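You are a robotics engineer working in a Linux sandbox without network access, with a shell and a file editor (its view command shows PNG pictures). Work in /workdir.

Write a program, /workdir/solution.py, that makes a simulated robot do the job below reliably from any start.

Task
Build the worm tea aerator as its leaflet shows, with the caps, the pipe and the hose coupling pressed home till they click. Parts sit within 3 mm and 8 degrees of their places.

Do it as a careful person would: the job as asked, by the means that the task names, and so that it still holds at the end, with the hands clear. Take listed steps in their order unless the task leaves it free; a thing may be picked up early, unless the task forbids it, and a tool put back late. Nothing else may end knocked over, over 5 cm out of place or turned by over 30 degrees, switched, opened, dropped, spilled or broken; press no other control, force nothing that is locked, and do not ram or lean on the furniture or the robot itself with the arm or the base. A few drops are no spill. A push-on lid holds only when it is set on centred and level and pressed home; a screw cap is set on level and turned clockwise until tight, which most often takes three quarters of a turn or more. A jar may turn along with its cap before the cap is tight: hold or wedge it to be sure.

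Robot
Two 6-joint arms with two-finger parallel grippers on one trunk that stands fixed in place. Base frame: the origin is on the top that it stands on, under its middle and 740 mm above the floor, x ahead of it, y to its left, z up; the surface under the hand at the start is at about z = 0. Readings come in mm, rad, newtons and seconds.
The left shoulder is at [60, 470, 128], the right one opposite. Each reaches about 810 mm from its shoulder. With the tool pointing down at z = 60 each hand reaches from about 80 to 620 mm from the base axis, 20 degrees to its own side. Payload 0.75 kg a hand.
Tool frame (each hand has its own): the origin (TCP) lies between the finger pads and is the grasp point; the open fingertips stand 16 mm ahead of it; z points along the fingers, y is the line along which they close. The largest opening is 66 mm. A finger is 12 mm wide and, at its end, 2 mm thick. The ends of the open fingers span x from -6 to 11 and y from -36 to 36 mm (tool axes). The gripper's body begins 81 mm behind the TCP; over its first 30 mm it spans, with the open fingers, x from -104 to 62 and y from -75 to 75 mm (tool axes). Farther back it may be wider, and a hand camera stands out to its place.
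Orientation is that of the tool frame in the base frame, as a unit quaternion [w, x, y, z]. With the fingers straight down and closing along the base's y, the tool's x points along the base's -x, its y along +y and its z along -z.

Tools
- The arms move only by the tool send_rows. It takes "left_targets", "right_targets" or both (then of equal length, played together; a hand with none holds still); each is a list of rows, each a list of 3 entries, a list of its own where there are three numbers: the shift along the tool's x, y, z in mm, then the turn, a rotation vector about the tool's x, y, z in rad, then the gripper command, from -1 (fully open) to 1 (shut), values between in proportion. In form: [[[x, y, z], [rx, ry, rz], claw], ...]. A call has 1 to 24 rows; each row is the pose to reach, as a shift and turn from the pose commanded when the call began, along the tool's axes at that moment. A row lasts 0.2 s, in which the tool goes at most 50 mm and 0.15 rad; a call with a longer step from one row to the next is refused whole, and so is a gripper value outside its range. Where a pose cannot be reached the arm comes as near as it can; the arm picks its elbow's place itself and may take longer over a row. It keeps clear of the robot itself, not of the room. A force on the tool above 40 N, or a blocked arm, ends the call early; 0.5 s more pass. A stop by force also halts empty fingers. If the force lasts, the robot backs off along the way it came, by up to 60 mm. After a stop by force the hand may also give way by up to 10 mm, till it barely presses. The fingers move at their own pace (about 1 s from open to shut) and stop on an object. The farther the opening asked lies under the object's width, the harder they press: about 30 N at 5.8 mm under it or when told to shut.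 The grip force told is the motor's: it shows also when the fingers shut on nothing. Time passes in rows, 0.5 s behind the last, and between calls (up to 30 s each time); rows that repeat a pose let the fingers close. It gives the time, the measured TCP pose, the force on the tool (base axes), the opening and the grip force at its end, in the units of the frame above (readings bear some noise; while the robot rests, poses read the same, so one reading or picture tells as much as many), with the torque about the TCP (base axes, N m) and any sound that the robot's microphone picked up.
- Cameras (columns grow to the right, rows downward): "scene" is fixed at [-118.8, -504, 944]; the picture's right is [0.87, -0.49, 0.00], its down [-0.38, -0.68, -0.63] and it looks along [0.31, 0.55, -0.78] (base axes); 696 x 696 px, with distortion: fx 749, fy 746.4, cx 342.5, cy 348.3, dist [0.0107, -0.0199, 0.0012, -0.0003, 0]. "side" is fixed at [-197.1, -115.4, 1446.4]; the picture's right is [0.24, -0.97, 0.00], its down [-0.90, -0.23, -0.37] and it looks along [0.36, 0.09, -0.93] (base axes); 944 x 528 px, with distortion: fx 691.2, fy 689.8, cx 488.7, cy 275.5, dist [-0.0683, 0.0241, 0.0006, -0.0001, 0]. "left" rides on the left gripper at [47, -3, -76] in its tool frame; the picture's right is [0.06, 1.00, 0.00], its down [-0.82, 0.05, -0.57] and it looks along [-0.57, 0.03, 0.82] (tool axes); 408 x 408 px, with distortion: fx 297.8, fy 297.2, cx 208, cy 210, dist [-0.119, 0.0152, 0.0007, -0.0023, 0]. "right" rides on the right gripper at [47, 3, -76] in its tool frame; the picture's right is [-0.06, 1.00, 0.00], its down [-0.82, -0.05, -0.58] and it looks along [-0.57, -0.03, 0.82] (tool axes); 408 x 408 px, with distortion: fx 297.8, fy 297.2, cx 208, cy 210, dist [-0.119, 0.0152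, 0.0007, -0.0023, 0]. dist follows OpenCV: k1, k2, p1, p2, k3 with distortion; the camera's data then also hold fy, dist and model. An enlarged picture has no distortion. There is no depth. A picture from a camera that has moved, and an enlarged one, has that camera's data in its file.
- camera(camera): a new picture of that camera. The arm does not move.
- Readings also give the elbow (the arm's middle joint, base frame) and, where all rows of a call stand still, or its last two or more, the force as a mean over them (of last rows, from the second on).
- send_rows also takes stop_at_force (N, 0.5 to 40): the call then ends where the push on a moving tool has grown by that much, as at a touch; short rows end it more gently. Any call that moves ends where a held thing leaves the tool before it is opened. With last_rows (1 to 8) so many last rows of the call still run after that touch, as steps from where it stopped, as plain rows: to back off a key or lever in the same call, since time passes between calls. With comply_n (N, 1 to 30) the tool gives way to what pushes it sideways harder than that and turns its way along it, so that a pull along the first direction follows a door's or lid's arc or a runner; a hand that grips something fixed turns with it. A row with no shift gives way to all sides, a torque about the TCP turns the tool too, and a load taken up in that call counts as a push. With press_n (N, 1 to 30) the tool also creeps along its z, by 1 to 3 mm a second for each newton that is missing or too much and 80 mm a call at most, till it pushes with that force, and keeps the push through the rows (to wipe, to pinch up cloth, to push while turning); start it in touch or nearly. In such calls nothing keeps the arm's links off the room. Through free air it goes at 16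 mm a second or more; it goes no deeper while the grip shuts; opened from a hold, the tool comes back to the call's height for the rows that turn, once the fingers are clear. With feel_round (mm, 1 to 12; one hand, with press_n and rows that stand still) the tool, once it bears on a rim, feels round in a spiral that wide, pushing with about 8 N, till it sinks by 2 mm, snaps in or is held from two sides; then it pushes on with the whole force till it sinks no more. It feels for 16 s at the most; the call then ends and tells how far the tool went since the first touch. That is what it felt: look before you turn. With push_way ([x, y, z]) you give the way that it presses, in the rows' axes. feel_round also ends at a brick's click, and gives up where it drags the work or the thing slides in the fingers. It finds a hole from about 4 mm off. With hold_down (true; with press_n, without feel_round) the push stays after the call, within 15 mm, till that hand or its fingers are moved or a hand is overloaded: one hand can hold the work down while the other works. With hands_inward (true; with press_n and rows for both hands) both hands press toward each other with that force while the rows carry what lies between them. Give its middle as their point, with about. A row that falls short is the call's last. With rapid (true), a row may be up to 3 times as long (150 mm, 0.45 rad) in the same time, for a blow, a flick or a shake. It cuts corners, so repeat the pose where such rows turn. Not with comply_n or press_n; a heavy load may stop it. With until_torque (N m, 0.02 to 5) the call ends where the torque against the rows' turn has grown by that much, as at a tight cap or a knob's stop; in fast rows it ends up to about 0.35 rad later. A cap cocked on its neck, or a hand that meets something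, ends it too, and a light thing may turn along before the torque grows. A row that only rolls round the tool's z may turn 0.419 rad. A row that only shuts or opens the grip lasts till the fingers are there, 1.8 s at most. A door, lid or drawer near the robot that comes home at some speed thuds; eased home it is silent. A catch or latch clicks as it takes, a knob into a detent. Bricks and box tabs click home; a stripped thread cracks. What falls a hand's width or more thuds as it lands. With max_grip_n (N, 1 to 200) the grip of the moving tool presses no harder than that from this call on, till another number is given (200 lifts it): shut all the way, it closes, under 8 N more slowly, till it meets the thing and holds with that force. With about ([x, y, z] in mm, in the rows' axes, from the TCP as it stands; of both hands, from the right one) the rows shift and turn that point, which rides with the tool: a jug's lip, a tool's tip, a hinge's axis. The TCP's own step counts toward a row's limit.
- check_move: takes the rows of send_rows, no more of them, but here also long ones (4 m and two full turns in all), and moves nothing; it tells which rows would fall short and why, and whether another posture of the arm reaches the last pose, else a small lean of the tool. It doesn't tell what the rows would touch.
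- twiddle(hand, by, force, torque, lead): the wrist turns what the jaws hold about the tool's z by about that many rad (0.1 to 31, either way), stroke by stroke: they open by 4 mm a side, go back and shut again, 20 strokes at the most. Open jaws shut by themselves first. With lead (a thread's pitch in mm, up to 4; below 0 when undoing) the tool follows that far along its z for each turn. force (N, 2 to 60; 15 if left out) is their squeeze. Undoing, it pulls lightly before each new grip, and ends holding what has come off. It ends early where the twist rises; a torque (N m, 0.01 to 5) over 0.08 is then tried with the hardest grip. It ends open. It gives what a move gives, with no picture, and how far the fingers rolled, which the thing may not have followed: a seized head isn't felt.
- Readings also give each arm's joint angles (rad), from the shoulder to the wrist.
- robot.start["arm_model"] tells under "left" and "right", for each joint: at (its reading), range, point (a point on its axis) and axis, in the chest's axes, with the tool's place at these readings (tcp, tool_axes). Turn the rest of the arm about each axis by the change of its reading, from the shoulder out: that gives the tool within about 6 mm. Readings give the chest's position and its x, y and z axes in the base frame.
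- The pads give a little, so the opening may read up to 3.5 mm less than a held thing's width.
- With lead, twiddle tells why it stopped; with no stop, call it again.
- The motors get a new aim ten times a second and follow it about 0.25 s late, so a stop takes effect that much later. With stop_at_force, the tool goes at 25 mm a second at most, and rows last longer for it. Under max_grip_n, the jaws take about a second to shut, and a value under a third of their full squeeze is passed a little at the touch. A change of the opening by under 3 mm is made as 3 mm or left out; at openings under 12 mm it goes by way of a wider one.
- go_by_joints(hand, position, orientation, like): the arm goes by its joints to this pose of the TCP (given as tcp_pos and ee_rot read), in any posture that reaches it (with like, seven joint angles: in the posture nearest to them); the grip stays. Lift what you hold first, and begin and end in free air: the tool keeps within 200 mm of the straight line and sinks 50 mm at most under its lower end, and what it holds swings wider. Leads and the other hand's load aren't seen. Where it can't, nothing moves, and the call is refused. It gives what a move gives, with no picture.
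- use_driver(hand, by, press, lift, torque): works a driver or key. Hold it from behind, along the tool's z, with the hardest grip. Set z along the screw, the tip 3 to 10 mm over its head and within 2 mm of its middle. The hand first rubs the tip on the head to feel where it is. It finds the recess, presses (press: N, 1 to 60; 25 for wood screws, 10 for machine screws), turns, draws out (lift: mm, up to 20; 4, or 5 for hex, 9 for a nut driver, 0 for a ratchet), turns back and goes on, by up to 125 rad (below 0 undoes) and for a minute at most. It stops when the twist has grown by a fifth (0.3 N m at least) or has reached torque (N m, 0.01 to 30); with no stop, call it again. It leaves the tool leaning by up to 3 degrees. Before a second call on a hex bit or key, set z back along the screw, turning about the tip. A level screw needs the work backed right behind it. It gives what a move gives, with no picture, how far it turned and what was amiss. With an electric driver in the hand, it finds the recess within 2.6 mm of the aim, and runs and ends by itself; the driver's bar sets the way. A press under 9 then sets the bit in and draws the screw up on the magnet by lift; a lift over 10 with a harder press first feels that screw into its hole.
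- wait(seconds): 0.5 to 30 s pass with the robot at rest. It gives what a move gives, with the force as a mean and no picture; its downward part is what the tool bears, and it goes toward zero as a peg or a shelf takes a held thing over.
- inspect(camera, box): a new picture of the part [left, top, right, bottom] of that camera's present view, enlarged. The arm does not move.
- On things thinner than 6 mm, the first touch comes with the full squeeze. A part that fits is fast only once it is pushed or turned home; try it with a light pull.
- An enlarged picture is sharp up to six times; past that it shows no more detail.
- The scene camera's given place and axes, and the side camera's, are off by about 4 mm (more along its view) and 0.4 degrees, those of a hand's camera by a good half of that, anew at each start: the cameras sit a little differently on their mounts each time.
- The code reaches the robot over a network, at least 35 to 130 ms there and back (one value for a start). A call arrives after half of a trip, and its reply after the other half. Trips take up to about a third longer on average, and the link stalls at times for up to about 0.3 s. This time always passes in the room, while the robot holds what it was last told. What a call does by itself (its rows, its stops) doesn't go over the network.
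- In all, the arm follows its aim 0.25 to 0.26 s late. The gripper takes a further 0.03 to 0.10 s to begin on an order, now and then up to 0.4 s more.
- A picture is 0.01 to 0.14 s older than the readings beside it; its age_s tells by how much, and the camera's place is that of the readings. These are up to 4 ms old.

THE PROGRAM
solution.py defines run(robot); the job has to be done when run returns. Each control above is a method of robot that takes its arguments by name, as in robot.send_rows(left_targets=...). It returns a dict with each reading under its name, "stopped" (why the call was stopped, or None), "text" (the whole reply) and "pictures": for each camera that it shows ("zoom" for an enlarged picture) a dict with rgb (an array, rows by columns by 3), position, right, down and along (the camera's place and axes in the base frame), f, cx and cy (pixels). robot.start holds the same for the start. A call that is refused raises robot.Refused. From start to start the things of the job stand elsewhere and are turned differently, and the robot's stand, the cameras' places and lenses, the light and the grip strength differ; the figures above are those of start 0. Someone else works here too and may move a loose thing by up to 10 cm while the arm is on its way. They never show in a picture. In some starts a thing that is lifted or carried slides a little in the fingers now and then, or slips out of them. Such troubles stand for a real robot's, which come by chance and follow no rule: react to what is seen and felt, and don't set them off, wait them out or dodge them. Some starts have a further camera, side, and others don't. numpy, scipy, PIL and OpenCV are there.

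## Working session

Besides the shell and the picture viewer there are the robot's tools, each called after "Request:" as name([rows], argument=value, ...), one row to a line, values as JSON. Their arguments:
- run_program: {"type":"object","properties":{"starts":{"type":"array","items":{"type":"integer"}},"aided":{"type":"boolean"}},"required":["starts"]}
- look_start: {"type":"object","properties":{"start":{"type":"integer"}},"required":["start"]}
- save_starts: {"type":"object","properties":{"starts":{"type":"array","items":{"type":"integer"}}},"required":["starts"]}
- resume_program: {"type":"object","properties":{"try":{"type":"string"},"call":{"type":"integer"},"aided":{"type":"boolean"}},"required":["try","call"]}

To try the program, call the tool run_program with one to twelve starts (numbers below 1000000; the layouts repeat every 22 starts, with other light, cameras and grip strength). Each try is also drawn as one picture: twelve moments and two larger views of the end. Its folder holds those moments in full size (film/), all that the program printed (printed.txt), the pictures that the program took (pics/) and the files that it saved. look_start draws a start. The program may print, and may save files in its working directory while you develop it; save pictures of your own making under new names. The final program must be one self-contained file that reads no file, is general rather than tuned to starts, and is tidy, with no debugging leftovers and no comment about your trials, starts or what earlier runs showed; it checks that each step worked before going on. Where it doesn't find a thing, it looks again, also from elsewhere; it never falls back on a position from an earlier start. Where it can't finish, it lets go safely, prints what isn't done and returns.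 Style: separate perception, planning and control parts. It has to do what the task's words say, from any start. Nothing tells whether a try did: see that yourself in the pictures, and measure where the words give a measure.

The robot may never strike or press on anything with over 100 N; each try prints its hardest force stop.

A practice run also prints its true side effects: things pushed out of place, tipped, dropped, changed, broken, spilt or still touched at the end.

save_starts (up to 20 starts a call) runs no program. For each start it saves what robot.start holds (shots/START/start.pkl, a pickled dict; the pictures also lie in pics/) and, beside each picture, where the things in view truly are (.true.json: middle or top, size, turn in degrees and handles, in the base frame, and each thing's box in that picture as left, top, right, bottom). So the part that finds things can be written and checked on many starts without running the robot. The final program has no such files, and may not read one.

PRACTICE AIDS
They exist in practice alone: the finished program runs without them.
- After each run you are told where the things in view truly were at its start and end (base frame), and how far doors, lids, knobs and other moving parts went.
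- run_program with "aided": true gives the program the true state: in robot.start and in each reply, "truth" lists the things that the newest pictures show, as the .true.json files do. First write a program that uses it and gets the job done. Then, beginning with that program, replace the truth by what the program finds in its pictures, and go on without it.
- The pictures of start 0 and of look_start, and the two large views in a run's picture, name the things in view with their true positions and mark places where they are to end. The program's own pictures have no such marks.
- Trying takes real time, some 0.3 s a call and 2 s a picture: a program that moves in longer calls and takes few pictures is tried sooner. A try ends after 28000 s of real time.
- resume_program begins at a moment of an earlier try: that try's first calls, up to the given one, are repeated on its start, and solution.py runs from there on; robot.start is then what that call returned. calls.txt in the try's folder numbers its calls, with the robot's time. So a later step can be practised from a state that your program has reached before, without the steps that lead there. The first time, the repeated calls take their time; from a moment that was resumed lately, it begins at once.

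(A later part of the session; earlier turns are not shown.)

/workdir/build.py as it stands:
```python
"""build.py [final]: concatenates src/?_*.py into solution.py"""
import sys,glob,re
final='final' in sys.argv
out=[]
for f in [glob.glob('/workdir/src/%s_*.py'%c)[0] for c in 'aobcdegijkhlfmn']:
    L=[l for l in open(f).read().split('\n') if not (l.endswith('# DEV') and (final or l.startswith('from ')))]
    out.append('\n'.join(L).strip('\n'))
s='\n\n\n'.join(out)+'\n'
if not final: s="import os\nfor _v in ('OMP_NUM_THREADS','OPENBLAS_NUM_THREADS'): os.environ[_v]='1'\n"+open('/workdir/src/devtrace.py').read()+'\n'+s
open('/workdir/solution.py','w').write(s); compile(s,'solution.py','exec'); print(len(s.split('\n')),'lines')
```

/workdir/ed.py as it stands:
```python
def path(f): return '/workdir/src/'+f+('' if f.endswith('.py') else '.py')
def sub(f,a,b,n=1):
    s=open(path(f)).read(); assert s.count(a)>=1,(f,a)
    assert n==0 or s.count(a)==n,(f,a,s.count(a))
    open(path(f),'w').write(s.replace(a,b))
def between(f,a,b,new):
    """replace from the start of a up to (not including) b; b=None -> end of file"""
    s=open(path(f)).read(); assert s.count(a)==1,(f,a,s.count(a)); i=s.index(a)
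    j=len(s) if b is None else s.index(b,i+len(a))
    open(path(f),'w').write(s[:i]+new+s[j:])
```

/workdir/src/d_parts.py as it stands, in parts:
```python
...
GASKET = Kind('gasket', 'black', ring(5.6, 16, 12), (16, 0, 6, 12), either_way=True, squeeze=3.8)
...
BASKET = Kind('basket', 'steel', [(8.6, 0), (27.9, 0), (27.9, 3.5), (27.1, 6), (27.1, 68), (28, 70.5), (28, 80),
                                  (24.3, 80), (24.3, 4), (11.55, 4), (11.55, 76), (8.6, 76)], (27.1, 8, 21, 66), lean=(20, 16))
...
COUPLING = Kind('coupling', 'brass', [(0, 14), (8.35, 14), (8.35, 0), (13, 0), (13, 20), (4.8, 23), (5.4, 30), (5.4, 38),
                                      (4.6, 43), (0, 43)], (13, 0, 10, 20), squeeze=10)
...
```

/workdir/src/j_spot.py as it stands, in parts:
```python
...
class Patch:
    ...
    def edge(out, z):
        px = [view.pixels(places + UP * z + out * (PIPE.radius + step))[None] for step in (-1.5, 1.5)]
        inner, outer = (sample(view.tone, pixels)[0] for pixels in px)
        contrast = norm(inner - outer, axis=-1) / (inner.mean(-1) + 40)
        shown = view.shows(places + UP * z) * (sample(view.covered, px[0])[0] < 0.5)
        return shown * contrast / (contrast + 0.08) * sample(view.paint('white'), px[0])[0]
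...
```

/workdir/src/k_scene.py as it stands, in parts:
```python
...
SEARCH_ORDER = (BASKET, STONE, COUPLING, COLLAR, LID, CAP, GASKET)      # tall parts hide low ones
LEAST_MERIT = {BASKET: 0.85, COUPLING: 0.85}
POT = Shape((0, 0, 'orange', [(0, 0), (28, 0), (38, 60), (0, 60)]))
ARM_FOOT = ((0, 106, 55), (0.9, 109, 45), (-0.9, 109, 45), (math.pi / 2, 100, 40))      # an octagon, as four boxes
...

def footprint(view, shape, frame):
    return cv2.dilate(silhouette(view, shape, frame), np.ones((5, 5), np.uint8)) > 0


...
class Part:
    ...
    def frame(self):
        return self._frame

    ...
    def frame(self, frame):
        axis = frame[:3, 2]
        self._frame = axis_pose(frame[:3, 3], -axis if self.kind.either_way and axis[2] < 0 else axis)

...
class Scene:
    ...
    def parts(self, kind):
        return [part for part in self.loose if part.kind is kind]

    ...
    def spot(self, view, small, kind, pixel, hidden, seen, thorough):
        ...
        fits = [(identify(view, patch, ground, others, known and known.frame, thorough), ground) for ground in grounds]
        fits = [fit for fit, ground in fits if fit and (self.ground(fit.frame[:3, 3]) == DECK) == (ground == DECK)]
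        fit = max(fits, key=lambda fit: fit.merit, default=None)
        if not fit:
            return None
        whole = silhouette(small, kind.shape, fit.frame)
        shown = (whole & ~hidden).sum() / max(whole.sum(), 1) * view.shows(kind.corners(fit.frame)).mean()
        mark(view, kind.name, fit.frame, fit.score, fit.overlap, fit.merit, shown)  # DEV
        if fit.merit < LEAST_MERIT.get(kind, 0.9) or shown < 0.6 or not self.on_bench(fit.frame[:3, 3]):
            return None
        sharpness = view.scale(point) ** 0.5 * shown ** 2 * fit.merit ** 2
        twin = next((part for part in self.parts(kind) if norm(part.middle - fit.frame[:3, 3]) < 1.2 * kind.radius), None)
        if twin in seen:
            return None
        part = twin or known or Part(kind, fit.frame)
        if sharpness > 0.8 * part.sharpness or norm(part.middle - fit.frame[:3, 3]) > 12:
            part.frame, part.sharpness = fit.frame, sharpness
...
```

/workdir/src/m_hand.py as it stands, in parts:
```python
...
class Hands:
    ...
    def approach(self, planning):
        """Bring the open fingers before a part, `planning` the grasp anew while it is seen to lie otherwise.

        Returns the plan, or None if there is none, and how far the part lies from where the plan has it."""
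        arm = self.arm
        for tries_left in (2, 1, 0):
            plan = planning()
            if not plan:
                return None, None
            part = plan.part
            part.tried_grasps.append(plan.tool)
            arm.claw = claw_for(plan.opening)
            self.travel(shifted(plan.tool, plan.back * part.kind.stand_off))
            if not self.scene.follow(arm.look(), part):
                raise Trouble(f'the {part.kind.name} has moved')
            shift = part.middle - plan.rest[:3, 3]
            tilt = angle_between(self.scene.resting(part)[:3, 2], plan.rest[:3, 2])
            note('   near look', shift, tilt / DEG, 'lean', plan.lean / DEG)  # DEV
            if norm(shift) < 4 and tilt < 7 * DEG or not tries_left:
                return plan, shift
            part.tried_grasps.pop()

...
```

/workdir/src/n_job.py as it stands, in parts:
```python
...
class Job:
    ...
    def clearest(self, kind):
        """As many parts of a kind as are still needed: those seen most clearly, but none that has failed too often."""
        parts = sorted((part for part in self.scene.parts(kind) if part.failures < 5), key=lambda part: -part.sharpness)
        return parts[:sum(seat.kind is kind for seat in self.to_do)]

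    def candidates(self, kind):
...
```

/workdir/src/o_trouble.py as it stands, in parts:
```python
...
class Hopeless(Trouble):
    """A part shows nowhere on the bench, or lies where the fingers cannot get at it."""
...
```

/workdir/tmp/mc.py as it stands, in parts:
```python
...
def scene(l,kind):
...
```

```bash
cd /workdir && cat src/l_grasp.py | sed -n 1,400p
```

```text
from k_scene import *  # DEV

# ======================================================================================
# Planning: how to hold a part, take it and put it on
# ======================================================================================

PAD_MIDDLE = 2.0
FINGERTIPS = np.array([[6.5, 0, 15.7], [-2.0, 0, 15.7]])
LEANS = np.array([0, 10, 20, 30, 38, 45, 52, 59, -12, -24, -36]) * DEG
TURNING_LEANS = np.array([0, 20, 38, 45, 52, 70, 90, 110, 136, 141, -24, -38, -45, -70, -90, -110, -128, -134]) * DEG
RAISING_LEANS = np.array([38, 45, 52]) * DEG
HEADINGS = np.arange(-180, 180, 15) * DEG
ROLLS = np.r_[HEADINGS, np.array([-7.5, 7.5, -172.5, 172.5]) * DEG]         # about the axis of a part that lies
LIFT, HOVER, RELEASE, RAKE_GAP = 38.0, 22.0, 9.0, 12.0
# Ways to vary a grip: its extra cost, how deep and how high it takes the part, and the room that the open fingers leave.
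GRIP_VARIANTS = ((0, 3, 0, 13), (0.1, 9, 0, 13), (0.5, 9, 1.5, 13), (0.9, 9, 0, 8), (1.3, 9, 3, 13), (1.5, 9, 1.5, 8),
                 (1.6, 11, 0, 11))


def grip(kind, lean, depth, rise=0.0):
    """Tool pose in the part's frame: leaning against its axis, with the axis `depth` ahead of the TCP."""
    axes, pad = tool_axes(0, lean), np.array([PAD_MIDDLE, 0, depth])
    tips = ((FINGERTIPS - pad) @ axes.T)[:, 2]
    height = np.clip(kind.grip_best, kind.grip_low + 1.5 - min(tips.min(), 0), kind.half - 1.5 - max(tips.max(), 0))
    return pose(axes, UP * (height + rise * np.sign(math.cos(lean))) - axes @ pad)


def lean_of(hold):
    return math.atan2(hold[0, 2], -hold[2, 2])


def lifts(kind, frame, slants, blocks, slack):
    """First moves after the grip: the pipe is drawn out of its holder; all else takes one of the `slants` that leaves
    the part free, or goes straight up."""
    if kind is PIPE and abs(frame[2, 2]) > 0.9:
        return [frame[:3, 2] * np.sign(frame[2, 2]) * (LIFT + 20)]

    def free(slant):
        passed = placed([shifted(frame, slant * share) for share in np.linspace(0.15, 1, 6)], kind.balls)
        return clearance(passed, kind.balls[:, 3], blocks).min() + slack > 0
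    return [*filter(free, slants), UP * LIFT]


def padded_hand(gap):
    """The hand's balls, with some room to spare around its body."""
    balls = hand_balls(gap)
    balls[:, 3] += np.clip(-balls[:, 2] / 25, 0, 3)
    return balls


def strain(arm, q):
    """How awkward a posture is: twisted, near a joint's end, near full stretch or near a singular place."""
    wrist = arm.kinematics.chain(q)[1][3] - arm.kinematics.shoulder
    return (0.35 * q[3] ** 2 + 0.08 * q[5] ** 2 + 2 * ramp(arm.kinematics.spare(q), 0.25, 0.06) + 1.5 * ramp(q[4], 0.6, 0.25)
            + 1.5 * ramp(norm(wrist), 570, 598) + 2 * ramp(norm(wrist[:2]), 130, 50))


def past_body(arm, postures, gap):
    """How many of the postures in turn keep clear of the robot's own body, and the cost of coming near it."""
    room = room_along(arm, postures, padded_hand(gap), ROBOT_BODY)
    count = int(np.argmin(np.r_[room > -12, False]))
    if count > 1 and room[:count].min() < 12:
        count = arm.allowed(postures[:count], gap)
    return count, 3 * ramp(room.min(), 12, -9)


def cheapest(options, rest, limit=math.inf):
    """The best of (cost, option), under a limit, once `rest` has added its share; it returns (extra cost, plan) or None."""
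    best = None
    for cost, option in sorted(options, key=lambda item: item[0]):
        if cost >= limit - 0.02:
            break
        found = rest(option)
        if found and cost + found[0] < limit:
            best = found[1]
            limit = best.cost = cost + found[0]
    return best


def remembered(function):
    """A function of a pose that works out each answer only once."""
    answers = {}

    def recall(frame):
        key = (frame * [50, 50, 50, 2]).round().astype(int).tobytes()
        if key not in answers:
            answers[key] = function(frame)
        return answers[key]
    return recall


class Plan:
    """A tool pose to reach, with what goes with it."""

    def __init__(self, arm, tool, **details):
        self.arm, self.tool, self.cost = arm, tool, 0.0
        self.__dict__.update(details)


class Planner:
    """Chooses grasps and ways of putting down that the arm can reach without touching anything else."""

    def __init__(self, scene, arms):
        self.scene, self.arms = scene, arms
        self.parked_arms = {}
        for arm in arms:
            links = LINK_SHARES @ arm.kinematics.chain(arm.kinematics.posture(parked(arm)))[1][1:4]
            self.parked_arms[arm] = [Block(pose(None, middle), (radius, radius)) for middle, radius in zip(links, LINK_RADII)]
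            self.parked_arms[arm].append(Block(parked(arm) @ pose(None, (-20, 0, -92)), (88, 78, 108)))

    def things(self, arm, without=None):
        """Obstacles for an arm: those of the scene, and the other arm, which is parked while this one works."""
        return self.scene.things(without) + self.parked_arms[self.arms[arm is self.arms[0]]]

    def way(self, arm, tool, held=None):
        """Postures that lead to a tool pose, with a part in the hand or none."""
        goal = None if tool is None else arm.kinematics.posture(tool, margin=0.03, spare=3.0, bent=0.15)
        for margin in () if goal is None else (14.0, 7.0, 3.0):
            found = route(arm, goal, self.load(arm, held), self.scene.floors() + self.things(arm), margin)
            if found:
                return found
        raise NoWay('no clear way')

    def viewpoint(self, arm, point, distance=185.0, spare=25.0, held=None, avoid=()):
        """A clear tool pose with a slanting view of the point, from another side than the poses to `avoid`."""
        blocks, options = self.things(arm), []
        balls = self.load(arm, held)
        for extra, swerve, lean in itertools.product((0, 45, 100), np.arange(-180, 180, 30) * DEG, (-10, 5, 20, 35)):
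            tool = viewing_pose(arm, point, distance + extra, bearing(arm, point) + swerve, lean * DEG, 0.4 if held else 0.18)
            q = arm.kinematics.posture(tool)
            if q is not None:
                again = sum(3 * ramp(norm(difference(tool, other)[3:]), 1.0, 0.3) for other in avoid)
                options.append((strain(arm, q) + extra / 70 + ((lean - 8) / 25) ** 2 + again, (tool, q)))

        def rest_of(option):
            tool, q = option
            if room_along(arm, [q], balls, blocks + self.scene.floors())[0] < 16:
                return None
            eye = carry(tool, arm.mount[:3, 3])
            sight = point + unit(eye - point) * np.arange(spare + 12, norm(eye - point), 8)[:, None]
            return 2 * ramp(clearance(sight[None], np.zeros(len(sight)), blocks)[0], 12, 0), Plan(arm, tool)
        plan = cheapest(options, rest_of)
        return plan and plan.tool

    @staticmethod
    def load(arm, held):
        """The balls that ride on the tool."""
        if not held:
            return hand_balls(arm.gap)
        return np.r_[hand_balls(arm.gap), np.c_[carry(held.frame, held.kind.balls[:, :3]), held.kind.balls[:, 3]]]

    @staticmethod
    def postures(arm, tools):
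        """Postures for tool poses, as far as each is in reach and near the one before."""
        found = []
        for tool in tools:
            q = arm.kinematics.posture(tool)
            if q is None or found and np.abs(q - found[-1]).max() > 0.8:
                break
            found.append(q)
        return found

    def taking(self, arm, part, use, leans, near=None, without=None, limit=math.inf):
        """The best grasp of a part. `use(grip)` plans what is done with it next; `near` is a posture to stay close to."""
        kind, rest, use = part.kind, self.scene.resting(part), remembered(use)
        floors, own = self.scene.floors(), Part(kind, rest).blocks()
        things = [block for block in self.things(arm, without or part) if block not in ROBOT_BODY]
        toward = -UP if abs(rest[2, 2]) < 0.999 else level(bearing(arm, part.middle))
        headings = ROLLS if abs(rest[2, 2]) < 0.5 else HEADINGS
        frames = [framed(rest[:3, 3], side * rest[:3, 2], toward) @ pose(turn_z(heading))
                  for side in ((1, -1) if kind.either_way else (1,)) for heading in headings]
        options = []
        for lean in leans:
            hold = grip(kind, lean, 9)
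            for frame in frames:
                tool = frame @ hold
                q = arm.kinematics.posture(tool) if tool[2, 2] < -0.5 and abs(tool[2, 1]) < 0.5 else None
                if q is not None and use(hold):
                    cost = strain(arm, q) + 4 * tool[2, 1] ** 2 + (0 if near is None else min(sweep(arm, q, near) / 200, 0.7))
                    cost += sum(1.5 * ramp(norm(difference(tool, other)[3:]), 0.7, 0.2) for other in part.tried_grasps)
                    options.append((cost + use(hold).cost, (frame, lean)))

        def rest_of(option):
            frame, lean = option
            for extra, depth, rise, spare in GRIP_VARIANTS:
                hold = grip(kind, lean, depth, rise)
                if depth < 6 and (kind.grip_high - kind.grip_low < 30 or not use(hold)):
                    continue
                tool, opening = frame @ hold, min(kind.width + spare, WIDE_OPEN)
                back = unit(0.25 * UP - tool[:3, 2])
                way = self.postures(arm, [shifted(tool, back * d) for d in np.linspace(0, kind.stand_off, 5)])
                if len(way) < 5:
                    return None
                hand = padded_hand(opening)
                if room_along(arm, way[:1], hand, floors)[0] + part.slack < 0.7:
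                    continue
                room = room_along(arm, way, hand, things).min() + part.slack
                if room < -12:
                    return None
                if room < 1.5 or room_along(arm, way, hand, own).min() < 0.5:
                    continue
                plan = Plan(arm, tool, part=part, grip=hold, rest=rest, opening=opening, back=back, lean=lean)
                brink = room_along(arm, way[:1], hand, self.scene.floors(border=3.0))[0]
                return self.lifting(plan, way, things, extra + 1.5 * ramp(room, 8, 1.5) + ramp(brink, 0.7, -2))
            return None
        return cheapest(options, rest_of, limit)

    def lifting(self, plan, way, things, cost):
        """Complete a grasp, whose `way` in is free of things, with a lift that the robot's own body allows."""
        arm, part, hand = plan.arm, plan.part, padded_hand(plan.opening)
        cramped = room_along(arm, way[:1], hand, ROBOT_BODY)[0] < 12
        slants = [plan.back * part.kind.stand_off, LIFT * (UP + 0.6 * level(bearing(arm, part.middle)))] if cramped else []
        for lift in lifts(part.kind, plan.tool @ inverse(plan.grip), slants, things + self.scene.floors(), part.slack):
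            lifted = self.postures(arm, [plan.tool, shifted(plan.tool, lift)])[1:]
            if lifted and room_along(arm, lifted, hand, things)[0] + part.slack > 1.5:
                count, awkward = past_body(arm, [way[-1], way[0], *lifted], plan.opening)
                if count != 2:
                    plan.lift = lift
                    return count == 3 and (cost + awkward, plan)
        return None

    def raking(self, arm, part):
        """The best way to push a part toward a freer place with the fingertips."""
        kind, rest, hand, tip = part.kind, self.scene.resting(part), padded_hand(RAKE_GAP), FINGERTIPS.mean(0)
        around, own = self.things(arm, part) + self.scene.floors(), Part(kind, rest).blocks()
        things = [block for block in around if block not in ROBOT_BODY]
        foot, options = rest[:3, 3] - UP * kind.depth(rest[:3, 2]), []
        for heading, length in itertools.product(HEADINGS, (30, 60)):
            stroke = level(heading) * length
            passed = placed([shifted(rest, stroke * share) for share in np.linspace(0, 1, 7)], kind.balls)
            room = clearance(passed, kind.balls[:, 3], around)
            if room.min() < room[0] - 2 or not self.scene.on_bench(foot + stroke):
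                continue
            crowding = self.crowding(arm, kind, (foot + stroke)[None] * [1, 1, 0], part)[1][0]
            for swerve, lean in itertools.product(HEADINGS[::2], (0, 12, 24, 36)):
                axes = tool_axes(bearing(arm, foot) + swerve, lean * DEG)
                q = arm.kinematics.posture(pose(axes, foot - axes @ tip))
                if q is not None:
                    trailing = ramp(-axes[:, 2] @ level(heading), 0.1, 0.6)       # such fingertips ride over the part
                    options.append((crowding + 0.3 * strain(arm, q) + 2 * trailing, (stroke, axes)))

        def rest_of(option):
            stroke, axes = option
            back = unit(0.25 * UP - axes[:, 2]) * kind.stand_off
            for height in (5.0, BOARD_TOP + 4):
                starts = [pose(axes, foot + UP * height - unit(stroke) * d - axes @ tip) for d in np.arange(12, 130, 3)]
                tool = starts[np.argmax(clearance(placed(starts, hand), hand[:, 3], own) > 4)]
                moves = [back, back / 2, 0 * UP, stroke / 3, stroke * 2 / 3, stroke, stroke + back]
                way = self.postures(arm, [shifted(tool, move) for move in moves])
                if (len(way) == len(moves) and height < 1.6 * (rest[2, 3] - foot[2])
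                        and room_along(arm, way, hand, things).min() > 1 and room_along(arm, way[:3], hand, own).min() > 2):
                    count, awkward = past_body(arm, way, RAKE_GAP)
                    return count == len(way) and (0.2 * awkward, Plan(arm, tool, tip=tip, back=back, stroke=stroke))
            return None
        return cheapest(options, rest_of)

    def putting(self, arm, kind, hold, target, travel=0.0, presses=False, without=None, near=None, rating=None):
        """The best way to bring a part, held with the tool at `hold` in its frame, down onto a target pose.

        The part may be turned about the vertical, at the cost of `rating(pose)`. It slides `travel` mm from the first
        touch; where the hand cannot follow so far, it is let go `drop` mm early."""
        floors, things = self.scene.floors(), self.things(arm, without)
        above = max(travel + HOVER, (kind.depth(-target[:3, 2]) - (target[:3, :3] @ hold[:3, 3])[2]) + 28)
        heights = np.linspace(above, 0, int(above / 7) + 2)
        most = 0.0 if presses else max(travel - 22, 0.0)
        hand = padded_hand(min(kind.width + RELEASE, WIDE_OPEN))
        options = []
        for heading in HEADINGS + bearing(arm, target[:3, 3]):
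            frame = pose(turn_z(heading) @ target[:3, :3], target[:3, 3])
            tool = frame @ hold
            q = arm.kinematics.posture(shifted(tool, UP * above)) if tool[2, 2] < -0.48 else None
            if q is not None:
                give = np.abs(arm.yielding(q, carry(inverse(hold), kind.mouth), -UP * (30 if presses else 10)))
                cost = strain(arm, q) + 12 * (give[3] + give[5]) + (0 if near is None else min(sweep(arm, q, near) / 100, 1.5))
                options.append((cost, tool))

        def rest_of(tool):
            way = self.postures(arm, [shifted(tool, UP * h) for h in heights])
            room = room_along(arm, way, hand, things)
            free = (room > 1.0) & (room_along(arm, way, hand, floors) > 0.7)
            count = int(np.argmin(np.r_[free, False]))
            if not count or heights[count - 1] > most:
                return None
            while count > 1 and room[count - 1] < 3 and heights[count - 2] <= most and heights[count - 1] > 0:
                count -= 1
            drop = heights[count - 1]
            extra = drop / 25 + ramp(room[:count].min(), 4, 1) + (rating(tool @ inverse(hold)) if rating else 0)
            return extra < math.inf and (extra, Plan(arm, tool, drop=drop, above=above))
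        return cheapest(options, rest_of)

    def seating(self, arm, seat, hold, without=None, near=None):
        """The best way onto a seat; grips that hide the part's mouth or tip it out of the picture cost more."""
        awkward = 0.7 * ((lean_of(hold) - seat.kind.lean) / seat.kind.lean_spread) ** 2
        plan = awkward < 4 and self.putting(arm, seat.kind, hold, pose(None, carry(self.scene.base, seat.frame[:3, 3])),
                                            seat.travel, seat.clicks, without, near)
        if plan:
            plan.cost += awkward
        return plan

    def crowding(self, arm, kind, points, without=None):
        """For places on the bench: the room around a part there, and a cost for want of room or of easy reach."""
        things, steps = self.things(arm, without), self.scene.floors()[1:]
        room = clearance(points[:, None] + UP * 6, np.zeros(1), things + steps, kind.radius + 70) - kind.radius
        headroom = clearance(points[:, None] + UP * 110, np.zeros(1), things, enough=150.0)
        reach = norm((points - arm.kinematics.shoulder)[:, :2], axis=1)
        return room, 3 * ramp(room, 65, 12) ** 2 + 2 * ramp(headroom, 150, 60) + ((reach - 370) / 150) ** 2

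    def free_spots(self, arm, kind, near, without=None):
        """Bare places of the bench with room around and above them and within easy reach, the handiest first."""
        points = Grid(20.0, (80, 480), (-540, 541)).points(0).reshape(-1, 3)
        room, cost = self.crowding(arm, kind, points, without)
        cost += norm((points - near)[:, :2], axis=1) / 400
        cost[(room < 12) | ~self.scene.on_bench(points)] = math.inf
        found = []
        while cost.min() < math.inf and len(found) < 3:
            found.append(points[np.argmin(cost)])
            cost[norm(points - found[-1], axis=1) < 70] = math.inf
        return found

    def shelving(self, arm, kind, near, without=None):
        """A function that plans how to set a held part down near a point: upright, or else lying and easy to take."""
        spots = self.free_spots(arm, kind, near, without)
        seat = min((seat for seats in STEPS for seat in seats if seat.kind is kind), key=lambda seat: seat in self.scene.built)

        def standing(hold, spot, posture=None):
            return self.putting(arm, kind, hold, pose(None, spot + UP * kind.half), without=without, near=posture)

        @remembered
        def onward(hold):
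            """What follows when the part is taken from lying: the pipe is stood up, all else goes on its seat."""
            return standing(hold, spots[0]) if kind is PIPE else self.seating(arm, seat, hold, without)

        @remembered
        def handiness(frame):
            around = self.things(arm, without) + self.scene.floors()[1:]
            if clearance(carry(frame, kind.balls[None, :, :3]), kind.balls[:, 3], around)[0] < 5:
                return math.inf
            plan = self.taking(arm, Part(kind, frame), onward, RAISING_LEANS, without=without)
            return 0.5 + plan.cost if plan else math.inf

        def plan_for(hold, posture=None):
            lean, plans = lean_of(hold), []
            for spot in spots:
                if abs(lean) < 62 * DEG:
                    plans.append(standing(hold, spot, posture))
                if 28 * DEG < abs(lean) < 152 * DEG and not any(plans):
                    lying = framed(spot + UP * kind.radius, EX, -UP * np.sign(lean))
                    plans.append(self.putting(arm, kind, hold, lying, without=without, near=posture, rating=handiness))
            return min(filter(None, plans), key=lambda plan: plan.cost + 0.15 * plans.index(plan), default=None)
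        return plan_for

    def best_taking(self, parts, use, leans, chosen):
        """The best grasp of any of the parts, by the arm `chosen` or by either.

        Parts on the deck go first, and those that have given trouble last."""
        best, limit = None, math.inf
        pairs = [(norm((part.middle - arm.kinematics.shoulder)[:2]), arm, part) for part in parts for arm in self.arms]
        for reach, arm, part in sorted(pairs, key=lambda pair: abs(pair[0] - 350)):
            if chosen in (None, arm) and reach < 760:
                handicap = part.failures - 5 * (self.scene.ground(part.middle) == DECK)
                plan = self.taking(arm, part, use(arm, part), leans, chosen and chosen.q, limit=limit - handicap)
                if plan:
                    best, limit = plan, plan.cost + handicap
        return best

    def direct(self, parts, seat, chosen=None):
        """The best grasp from which one of the parts can go straight onto the seat."""
        return self.best_taking(parts, lambda arm, part: lambda hold: self.seating(arm, seat, hold, part), LEANS, chosen)

    def staging(self, parts, chosen=None):
        """The best grasp with which one of the parts can be set down elsewhere, more handily."""
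        return self.best_taking(parts, lambda arm, part: self.shelving(arm, part.kind, part.middle, part),
                                TURNING_LEANS, chosen)

    def thumbing(self, seat, height, busy):
        """The best way to set the fingertips on a part that stands `height` above its seat; the `busy` arm is preferred.

        A part that does not click is then pushed down by `depth`, as far as the hand can follow it."""
        point, hand = carry(self.scene.base, seat.pressed_at + UP * height), hand_balls(seat.gap)
        travel = 0.0 if seat.clicks else height
        depths = np.r_[-HOVER - seat.top + seat.pressed_at[2], np.linspace(0, travel, int(travel / 7) + 2)]
        options = []
        for arm, lean, heading in itertools.product(self.arms, (0, 12, 24, 36), HEADINGS):
            axes, tip = tool_axes(heading, lean * DEG), FINGERTIPS[0] if lean else FINGERTIPS.mean(0)
            tool = pose(axes, point - axes @ tip)
            q = arm.kinematics.posture(shifted(tool, -UP * depths[0]))
            if q is not None:
                options.append((strain(arm, q) + lean / 30 + 0.5 * (arm is not busy), Plan(arm, tool, tip=tip)))

        def rest_of(plan):
            way = self.postures(plan.arm, [shifted(plan.tool, -UP * depth) for depth in depths])
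            free = room_along(plan.arm, way, hand, self.things(plan.arm, seat)) > 0.5
            count = int(np.argmin(np.r_[free, False]))
            plan.depth = depths[count - 1]
            return count > 1 and plan.depth >= min(travel, 10) and ((travel - plan.depth) / 40, plan)
        return cheapest(options, rest_of)
```

```bash
cd /workdir && echo '{}' > tmp/dev.json && cat > tmp/e_ph.py <<'EOF'
from ed import *
sub('k_scene', """LEAST_MERIT = {BASKET: 0.85, COUPLING: 0.85}
""", """MOST_FAILURES = 5                                                        # a part is given up after so many
""")
sub('k_scene', """def footprint(view, shape, frame):
""", """def least_merit(kind, frame):
    \"\"\"How good a fit has to be to count as a part. A narrow shadow easily passes for a gasket on its edge.\"\"\"
    if kind is GASKET and abs(frame[2, 2]) < 0.5:
        return 1.06
    return 0.85 if kind in (BASKET, COUPLING) else 0.9


def footprint(view, shape, frame):
""")
sub('k_scene', "fit.merit < LEAST_MERIT.get(kind, 0.9) or", "fit.merit < least_merit(kind, fit.frame) or")
sub('m_hand', """        if not plan:
            raise Hopeless(f'the {part.kind.name} lies where""", """        if not plan:
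            part.failures = MOST_FAILURES
            raise Hopeless(f'the {part.kind.name} lies where""")
sub('n_job', """        parts = sorted((part for part in self.scene.parts(kind) if part.failures < 5), key=lambda part: -part.sharpness)
        return parts[:sum(seat.kind is kind for seat in self.to_do)]
""", """        parts = [part for part in self.scene.parts(kind) if part.failures < MOST_FAILURES]
        return sorted(parts, key=lambda part: -part.sharpness)[:sum(seat.kind is kind for seat in self.to_do)]
""")
EOF
PYTHONPATH=.:$PYTHONPATH python3 tmp/e_ph.py && grep -n "LEAST_MERIT" -r src; sed -n 1,25p src/k_scene.py; python3 build.py; cat src/devtrace.py
```

```text
from j_spot import *  # DEV

# ======================================================================================
# Perception: all that is known of the bench
# ======================================================================================

SEARCH_ORDER = (BASKET, STONE, COUPLING, COLLAR, LID, CAP, GASKET)      # tall parts hide low ones
MOST_FAILURES = 5                                                        # a part is given up after so many
POT = Shape((0, 0, 'orange', [(0, 0), (28, 0), (38, 60), (0, 60)]))
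ARM_FOOT = ((0, 106, 55), (0.9, 109, 45), (-0.9, 109, 45), (math.pi / 2, 100, 40))      # an octagon, as four boxes
ROBOT_BODY = [column(0, 0, 55, 700, margin=6)] + [column(60, y, 78, 150, margin=6) for y in (-470, 470)] + [
    Block(pose(turn_z(heading), (60, y, 42)), (length, width, 43), margin=4)
    for y in (-470, 470) for heading, length, width in ARM_FOOT]


def least_merit(kind, frame):
    """How good a fit has to be to count as a part. A narrow shadow easily passes for a gasket on its edge."""
    if kind is GASKET and abs(frame[2, 2]) < 0.5:
        return 1.06
    return 0.85 if kind in (BASKET, COUPLING) else 0.9


def footprint(view, shape, frame):
    return cv2.dilate(silhouette(view, shape, frame), np.ones((5, 5), np.uint8)) > 0

3096 lines
import pickle,time,numpy as np
np.set_printoptions(precision=2,suppress=True,linewidth=170)
LOG=dict(views=[],moves=[],calls=[],notes=[]); NOW=[0.0]; T0=time.time()
import json,os,sys
DEV=json.load(open('/workdir/tmp/dev.json')) if os.path.exists('/workdir/tmp/dev.json') else {}
KNOWN=('stops so far','left_','right_','time_s','chest','left joints','right joints')
def note(*a):
    s=' '.join(('%.2f'%x if isinstance(x,(float,np.floating)) else str(x)) for x in a)
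    open('trace.txt','a').write('%6.1f c%d v%d %s\n'%(NOW[0],len(LOG['calls'])+len(LOG['views']),len(LOG['views'])-1,s))
def trace(arm,name,reply):
    NOW[0]=reply.get('time_s',0)
    LOG['calls'].append(dict(side=arm.side,t=NOW[0],read_q=arm.read_q,force=arm.force,gap=arm.gap,squeeze=arm.squeeze,torque=np.array(reply[arm.side+'_ft_torque']),truth=reply.get('truth')))
    extra=[l for l in reply['text'].split('\n') if not l.startswith(KNOWN)]
    if extra: note('   [%s %s] %s'%(arm.side,name,' | '.join(extra)))
def trace_move(arm,start,last,going,free):
    LOG['moves'].append(dict(side=arm.side,t=NOW[0],start=start,goal=last,q=arm.q,going=going,free=free,trim=arm.lag_trim.copy(),lags=arm.lags(last)))
def trace_view(view,reply):
    pic={k:v for k,v in list(reply['pictures'].values())[0].items() if k!='rgb'}
    view.index=len(LOG['views'])
    LOG['views'].append(dict(side=view.arm.side,pic=pic,bench=view.bench_colour,read_q=view.read_q,gap=view.gap,frame=view.frame,tool=view.tool,truth=reply.get('truth'),marks=[],t=NOW[0]))
def mark(view,name,frame,*rest):
    if hasattr(view,'index') and LOG['views']: LOG['views'][view.index]['marks'].append((name,frame,*[[(x,y,p,pr) for (x,y,pr),p in zip(r.solids,r.paints)] if hasattr(r,'solids') else r for r in rest]))
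def dump(**k):
    pickle.dump(dict(LOG,**k),open('log.pkl','wb'))
import cProfile,pstats
PROF=cProfile.Profile(time.process_time) if DEV.get('profile') else None
import traceback
MINE=dict(DEV,**DEV.get(os.getcwd().split('start')[-1],{}))
def note_trouble(e):
    note('TROUBLE',type(e).__name__,e)
    if not any(c.__name__=='Trouble' for c in type(e).__mro__): note('CRASH',traceback.format_exc())
def dev_start(job):
    """faults: [what, kind, nth, value]; drop = open the fingers part way through the carry, base = false belief, weak = no push"""
    if PROF: PROF.enable()
    H,F,G=job.hands,[list(f) for f in MINE.get('faults',[])],job.hands.take.__func__.__globals__
    if MINE.get('built',0)>=8:
        for s in G['STEPS'][0]+G['STEPS'][1]: job.scene.set_built(s)
    if 'prebuilt' in MINE:
        for s in sum(G['STEPS'][:MINE['prebuilt']],[]): job.scene.set_built(s); job.to_do.remove(s)
        MINE['steps']=range(MINE['prebuilt'],8)
    def due(what):
        for f in F:
            if f[0]==what and H.held and H.held.kind.name==f[1] and sum(s.kind is H.held.kind for s in job.scene.built)==f[2]:
                F.remove(f); note('FAULT',f); return f
    travel,press=H.travel,H.press
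    def travel2(tool):
        f=due('base')
        if f: job.scene.base=G['nudged'](job.scene.base,np.array(f[3],float)); tool=G['shifted'](tool,np.array(f[3][:3],float))
        f=due('drop')
        if f:
            arm=H.arm; way=[arm.q]+H.planner.way(arm,tool,H.held); L=np.r_[0,np.cumsum([G['sweep'](arm,a,b) for a,b in zip(way,way[1:])])]
            q=np.array([np.interp(f[3]*L[-1],L,c) for c in np.array(way).T])
            arm.follow([w for w,l in zip(way[1:],L[1:]) if l<f[3]*L[-1]]+[q]); claw=arm.claw; note('FAULT drop at',arm.tool[:3,3])
            arm.set_gap(H.held.kind.width+12); arm.send([arm.commanded]*3); arm.claw=claw; arm.send([arm.commanded]); arm.commanded=arm.read_tool if 0 else arm.commanded
            raise G['Slip']('injected')
        travel(tool)
    H.travel=travel2
    H.press=lambda tool,point: False if due('weak') else press(tool,point)
def dev_rake(part):
    todo=MINE.setdefault('rake',[])
    if part.kind.name in todo: todo.remove(part.kind.name); note('FAULT rake'); return True
def dev_end(job):
    if PROF: PROF.disable(); PROF.dump_stats('prof.out')
    note('END cpu %.0f real %.0f'%(time.process_time(),time.time()-T0))
    dump(arms={a.side: (a.errors, a.mount_error, a.told_mount) for a in job.arms})
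def dev_prepare(robot):
    for side in ('left','right'):
        if side not in robot.start['pictures']:
            r=robot.camera(camera=side); robot.start['pictures'][side]=r['pictures'][side]
    if 'left_joint angles' not in robot.start: robot.start.update({k:v for k,v in robot.wait(seconds=0.5).items() if k!='pictures'})
```

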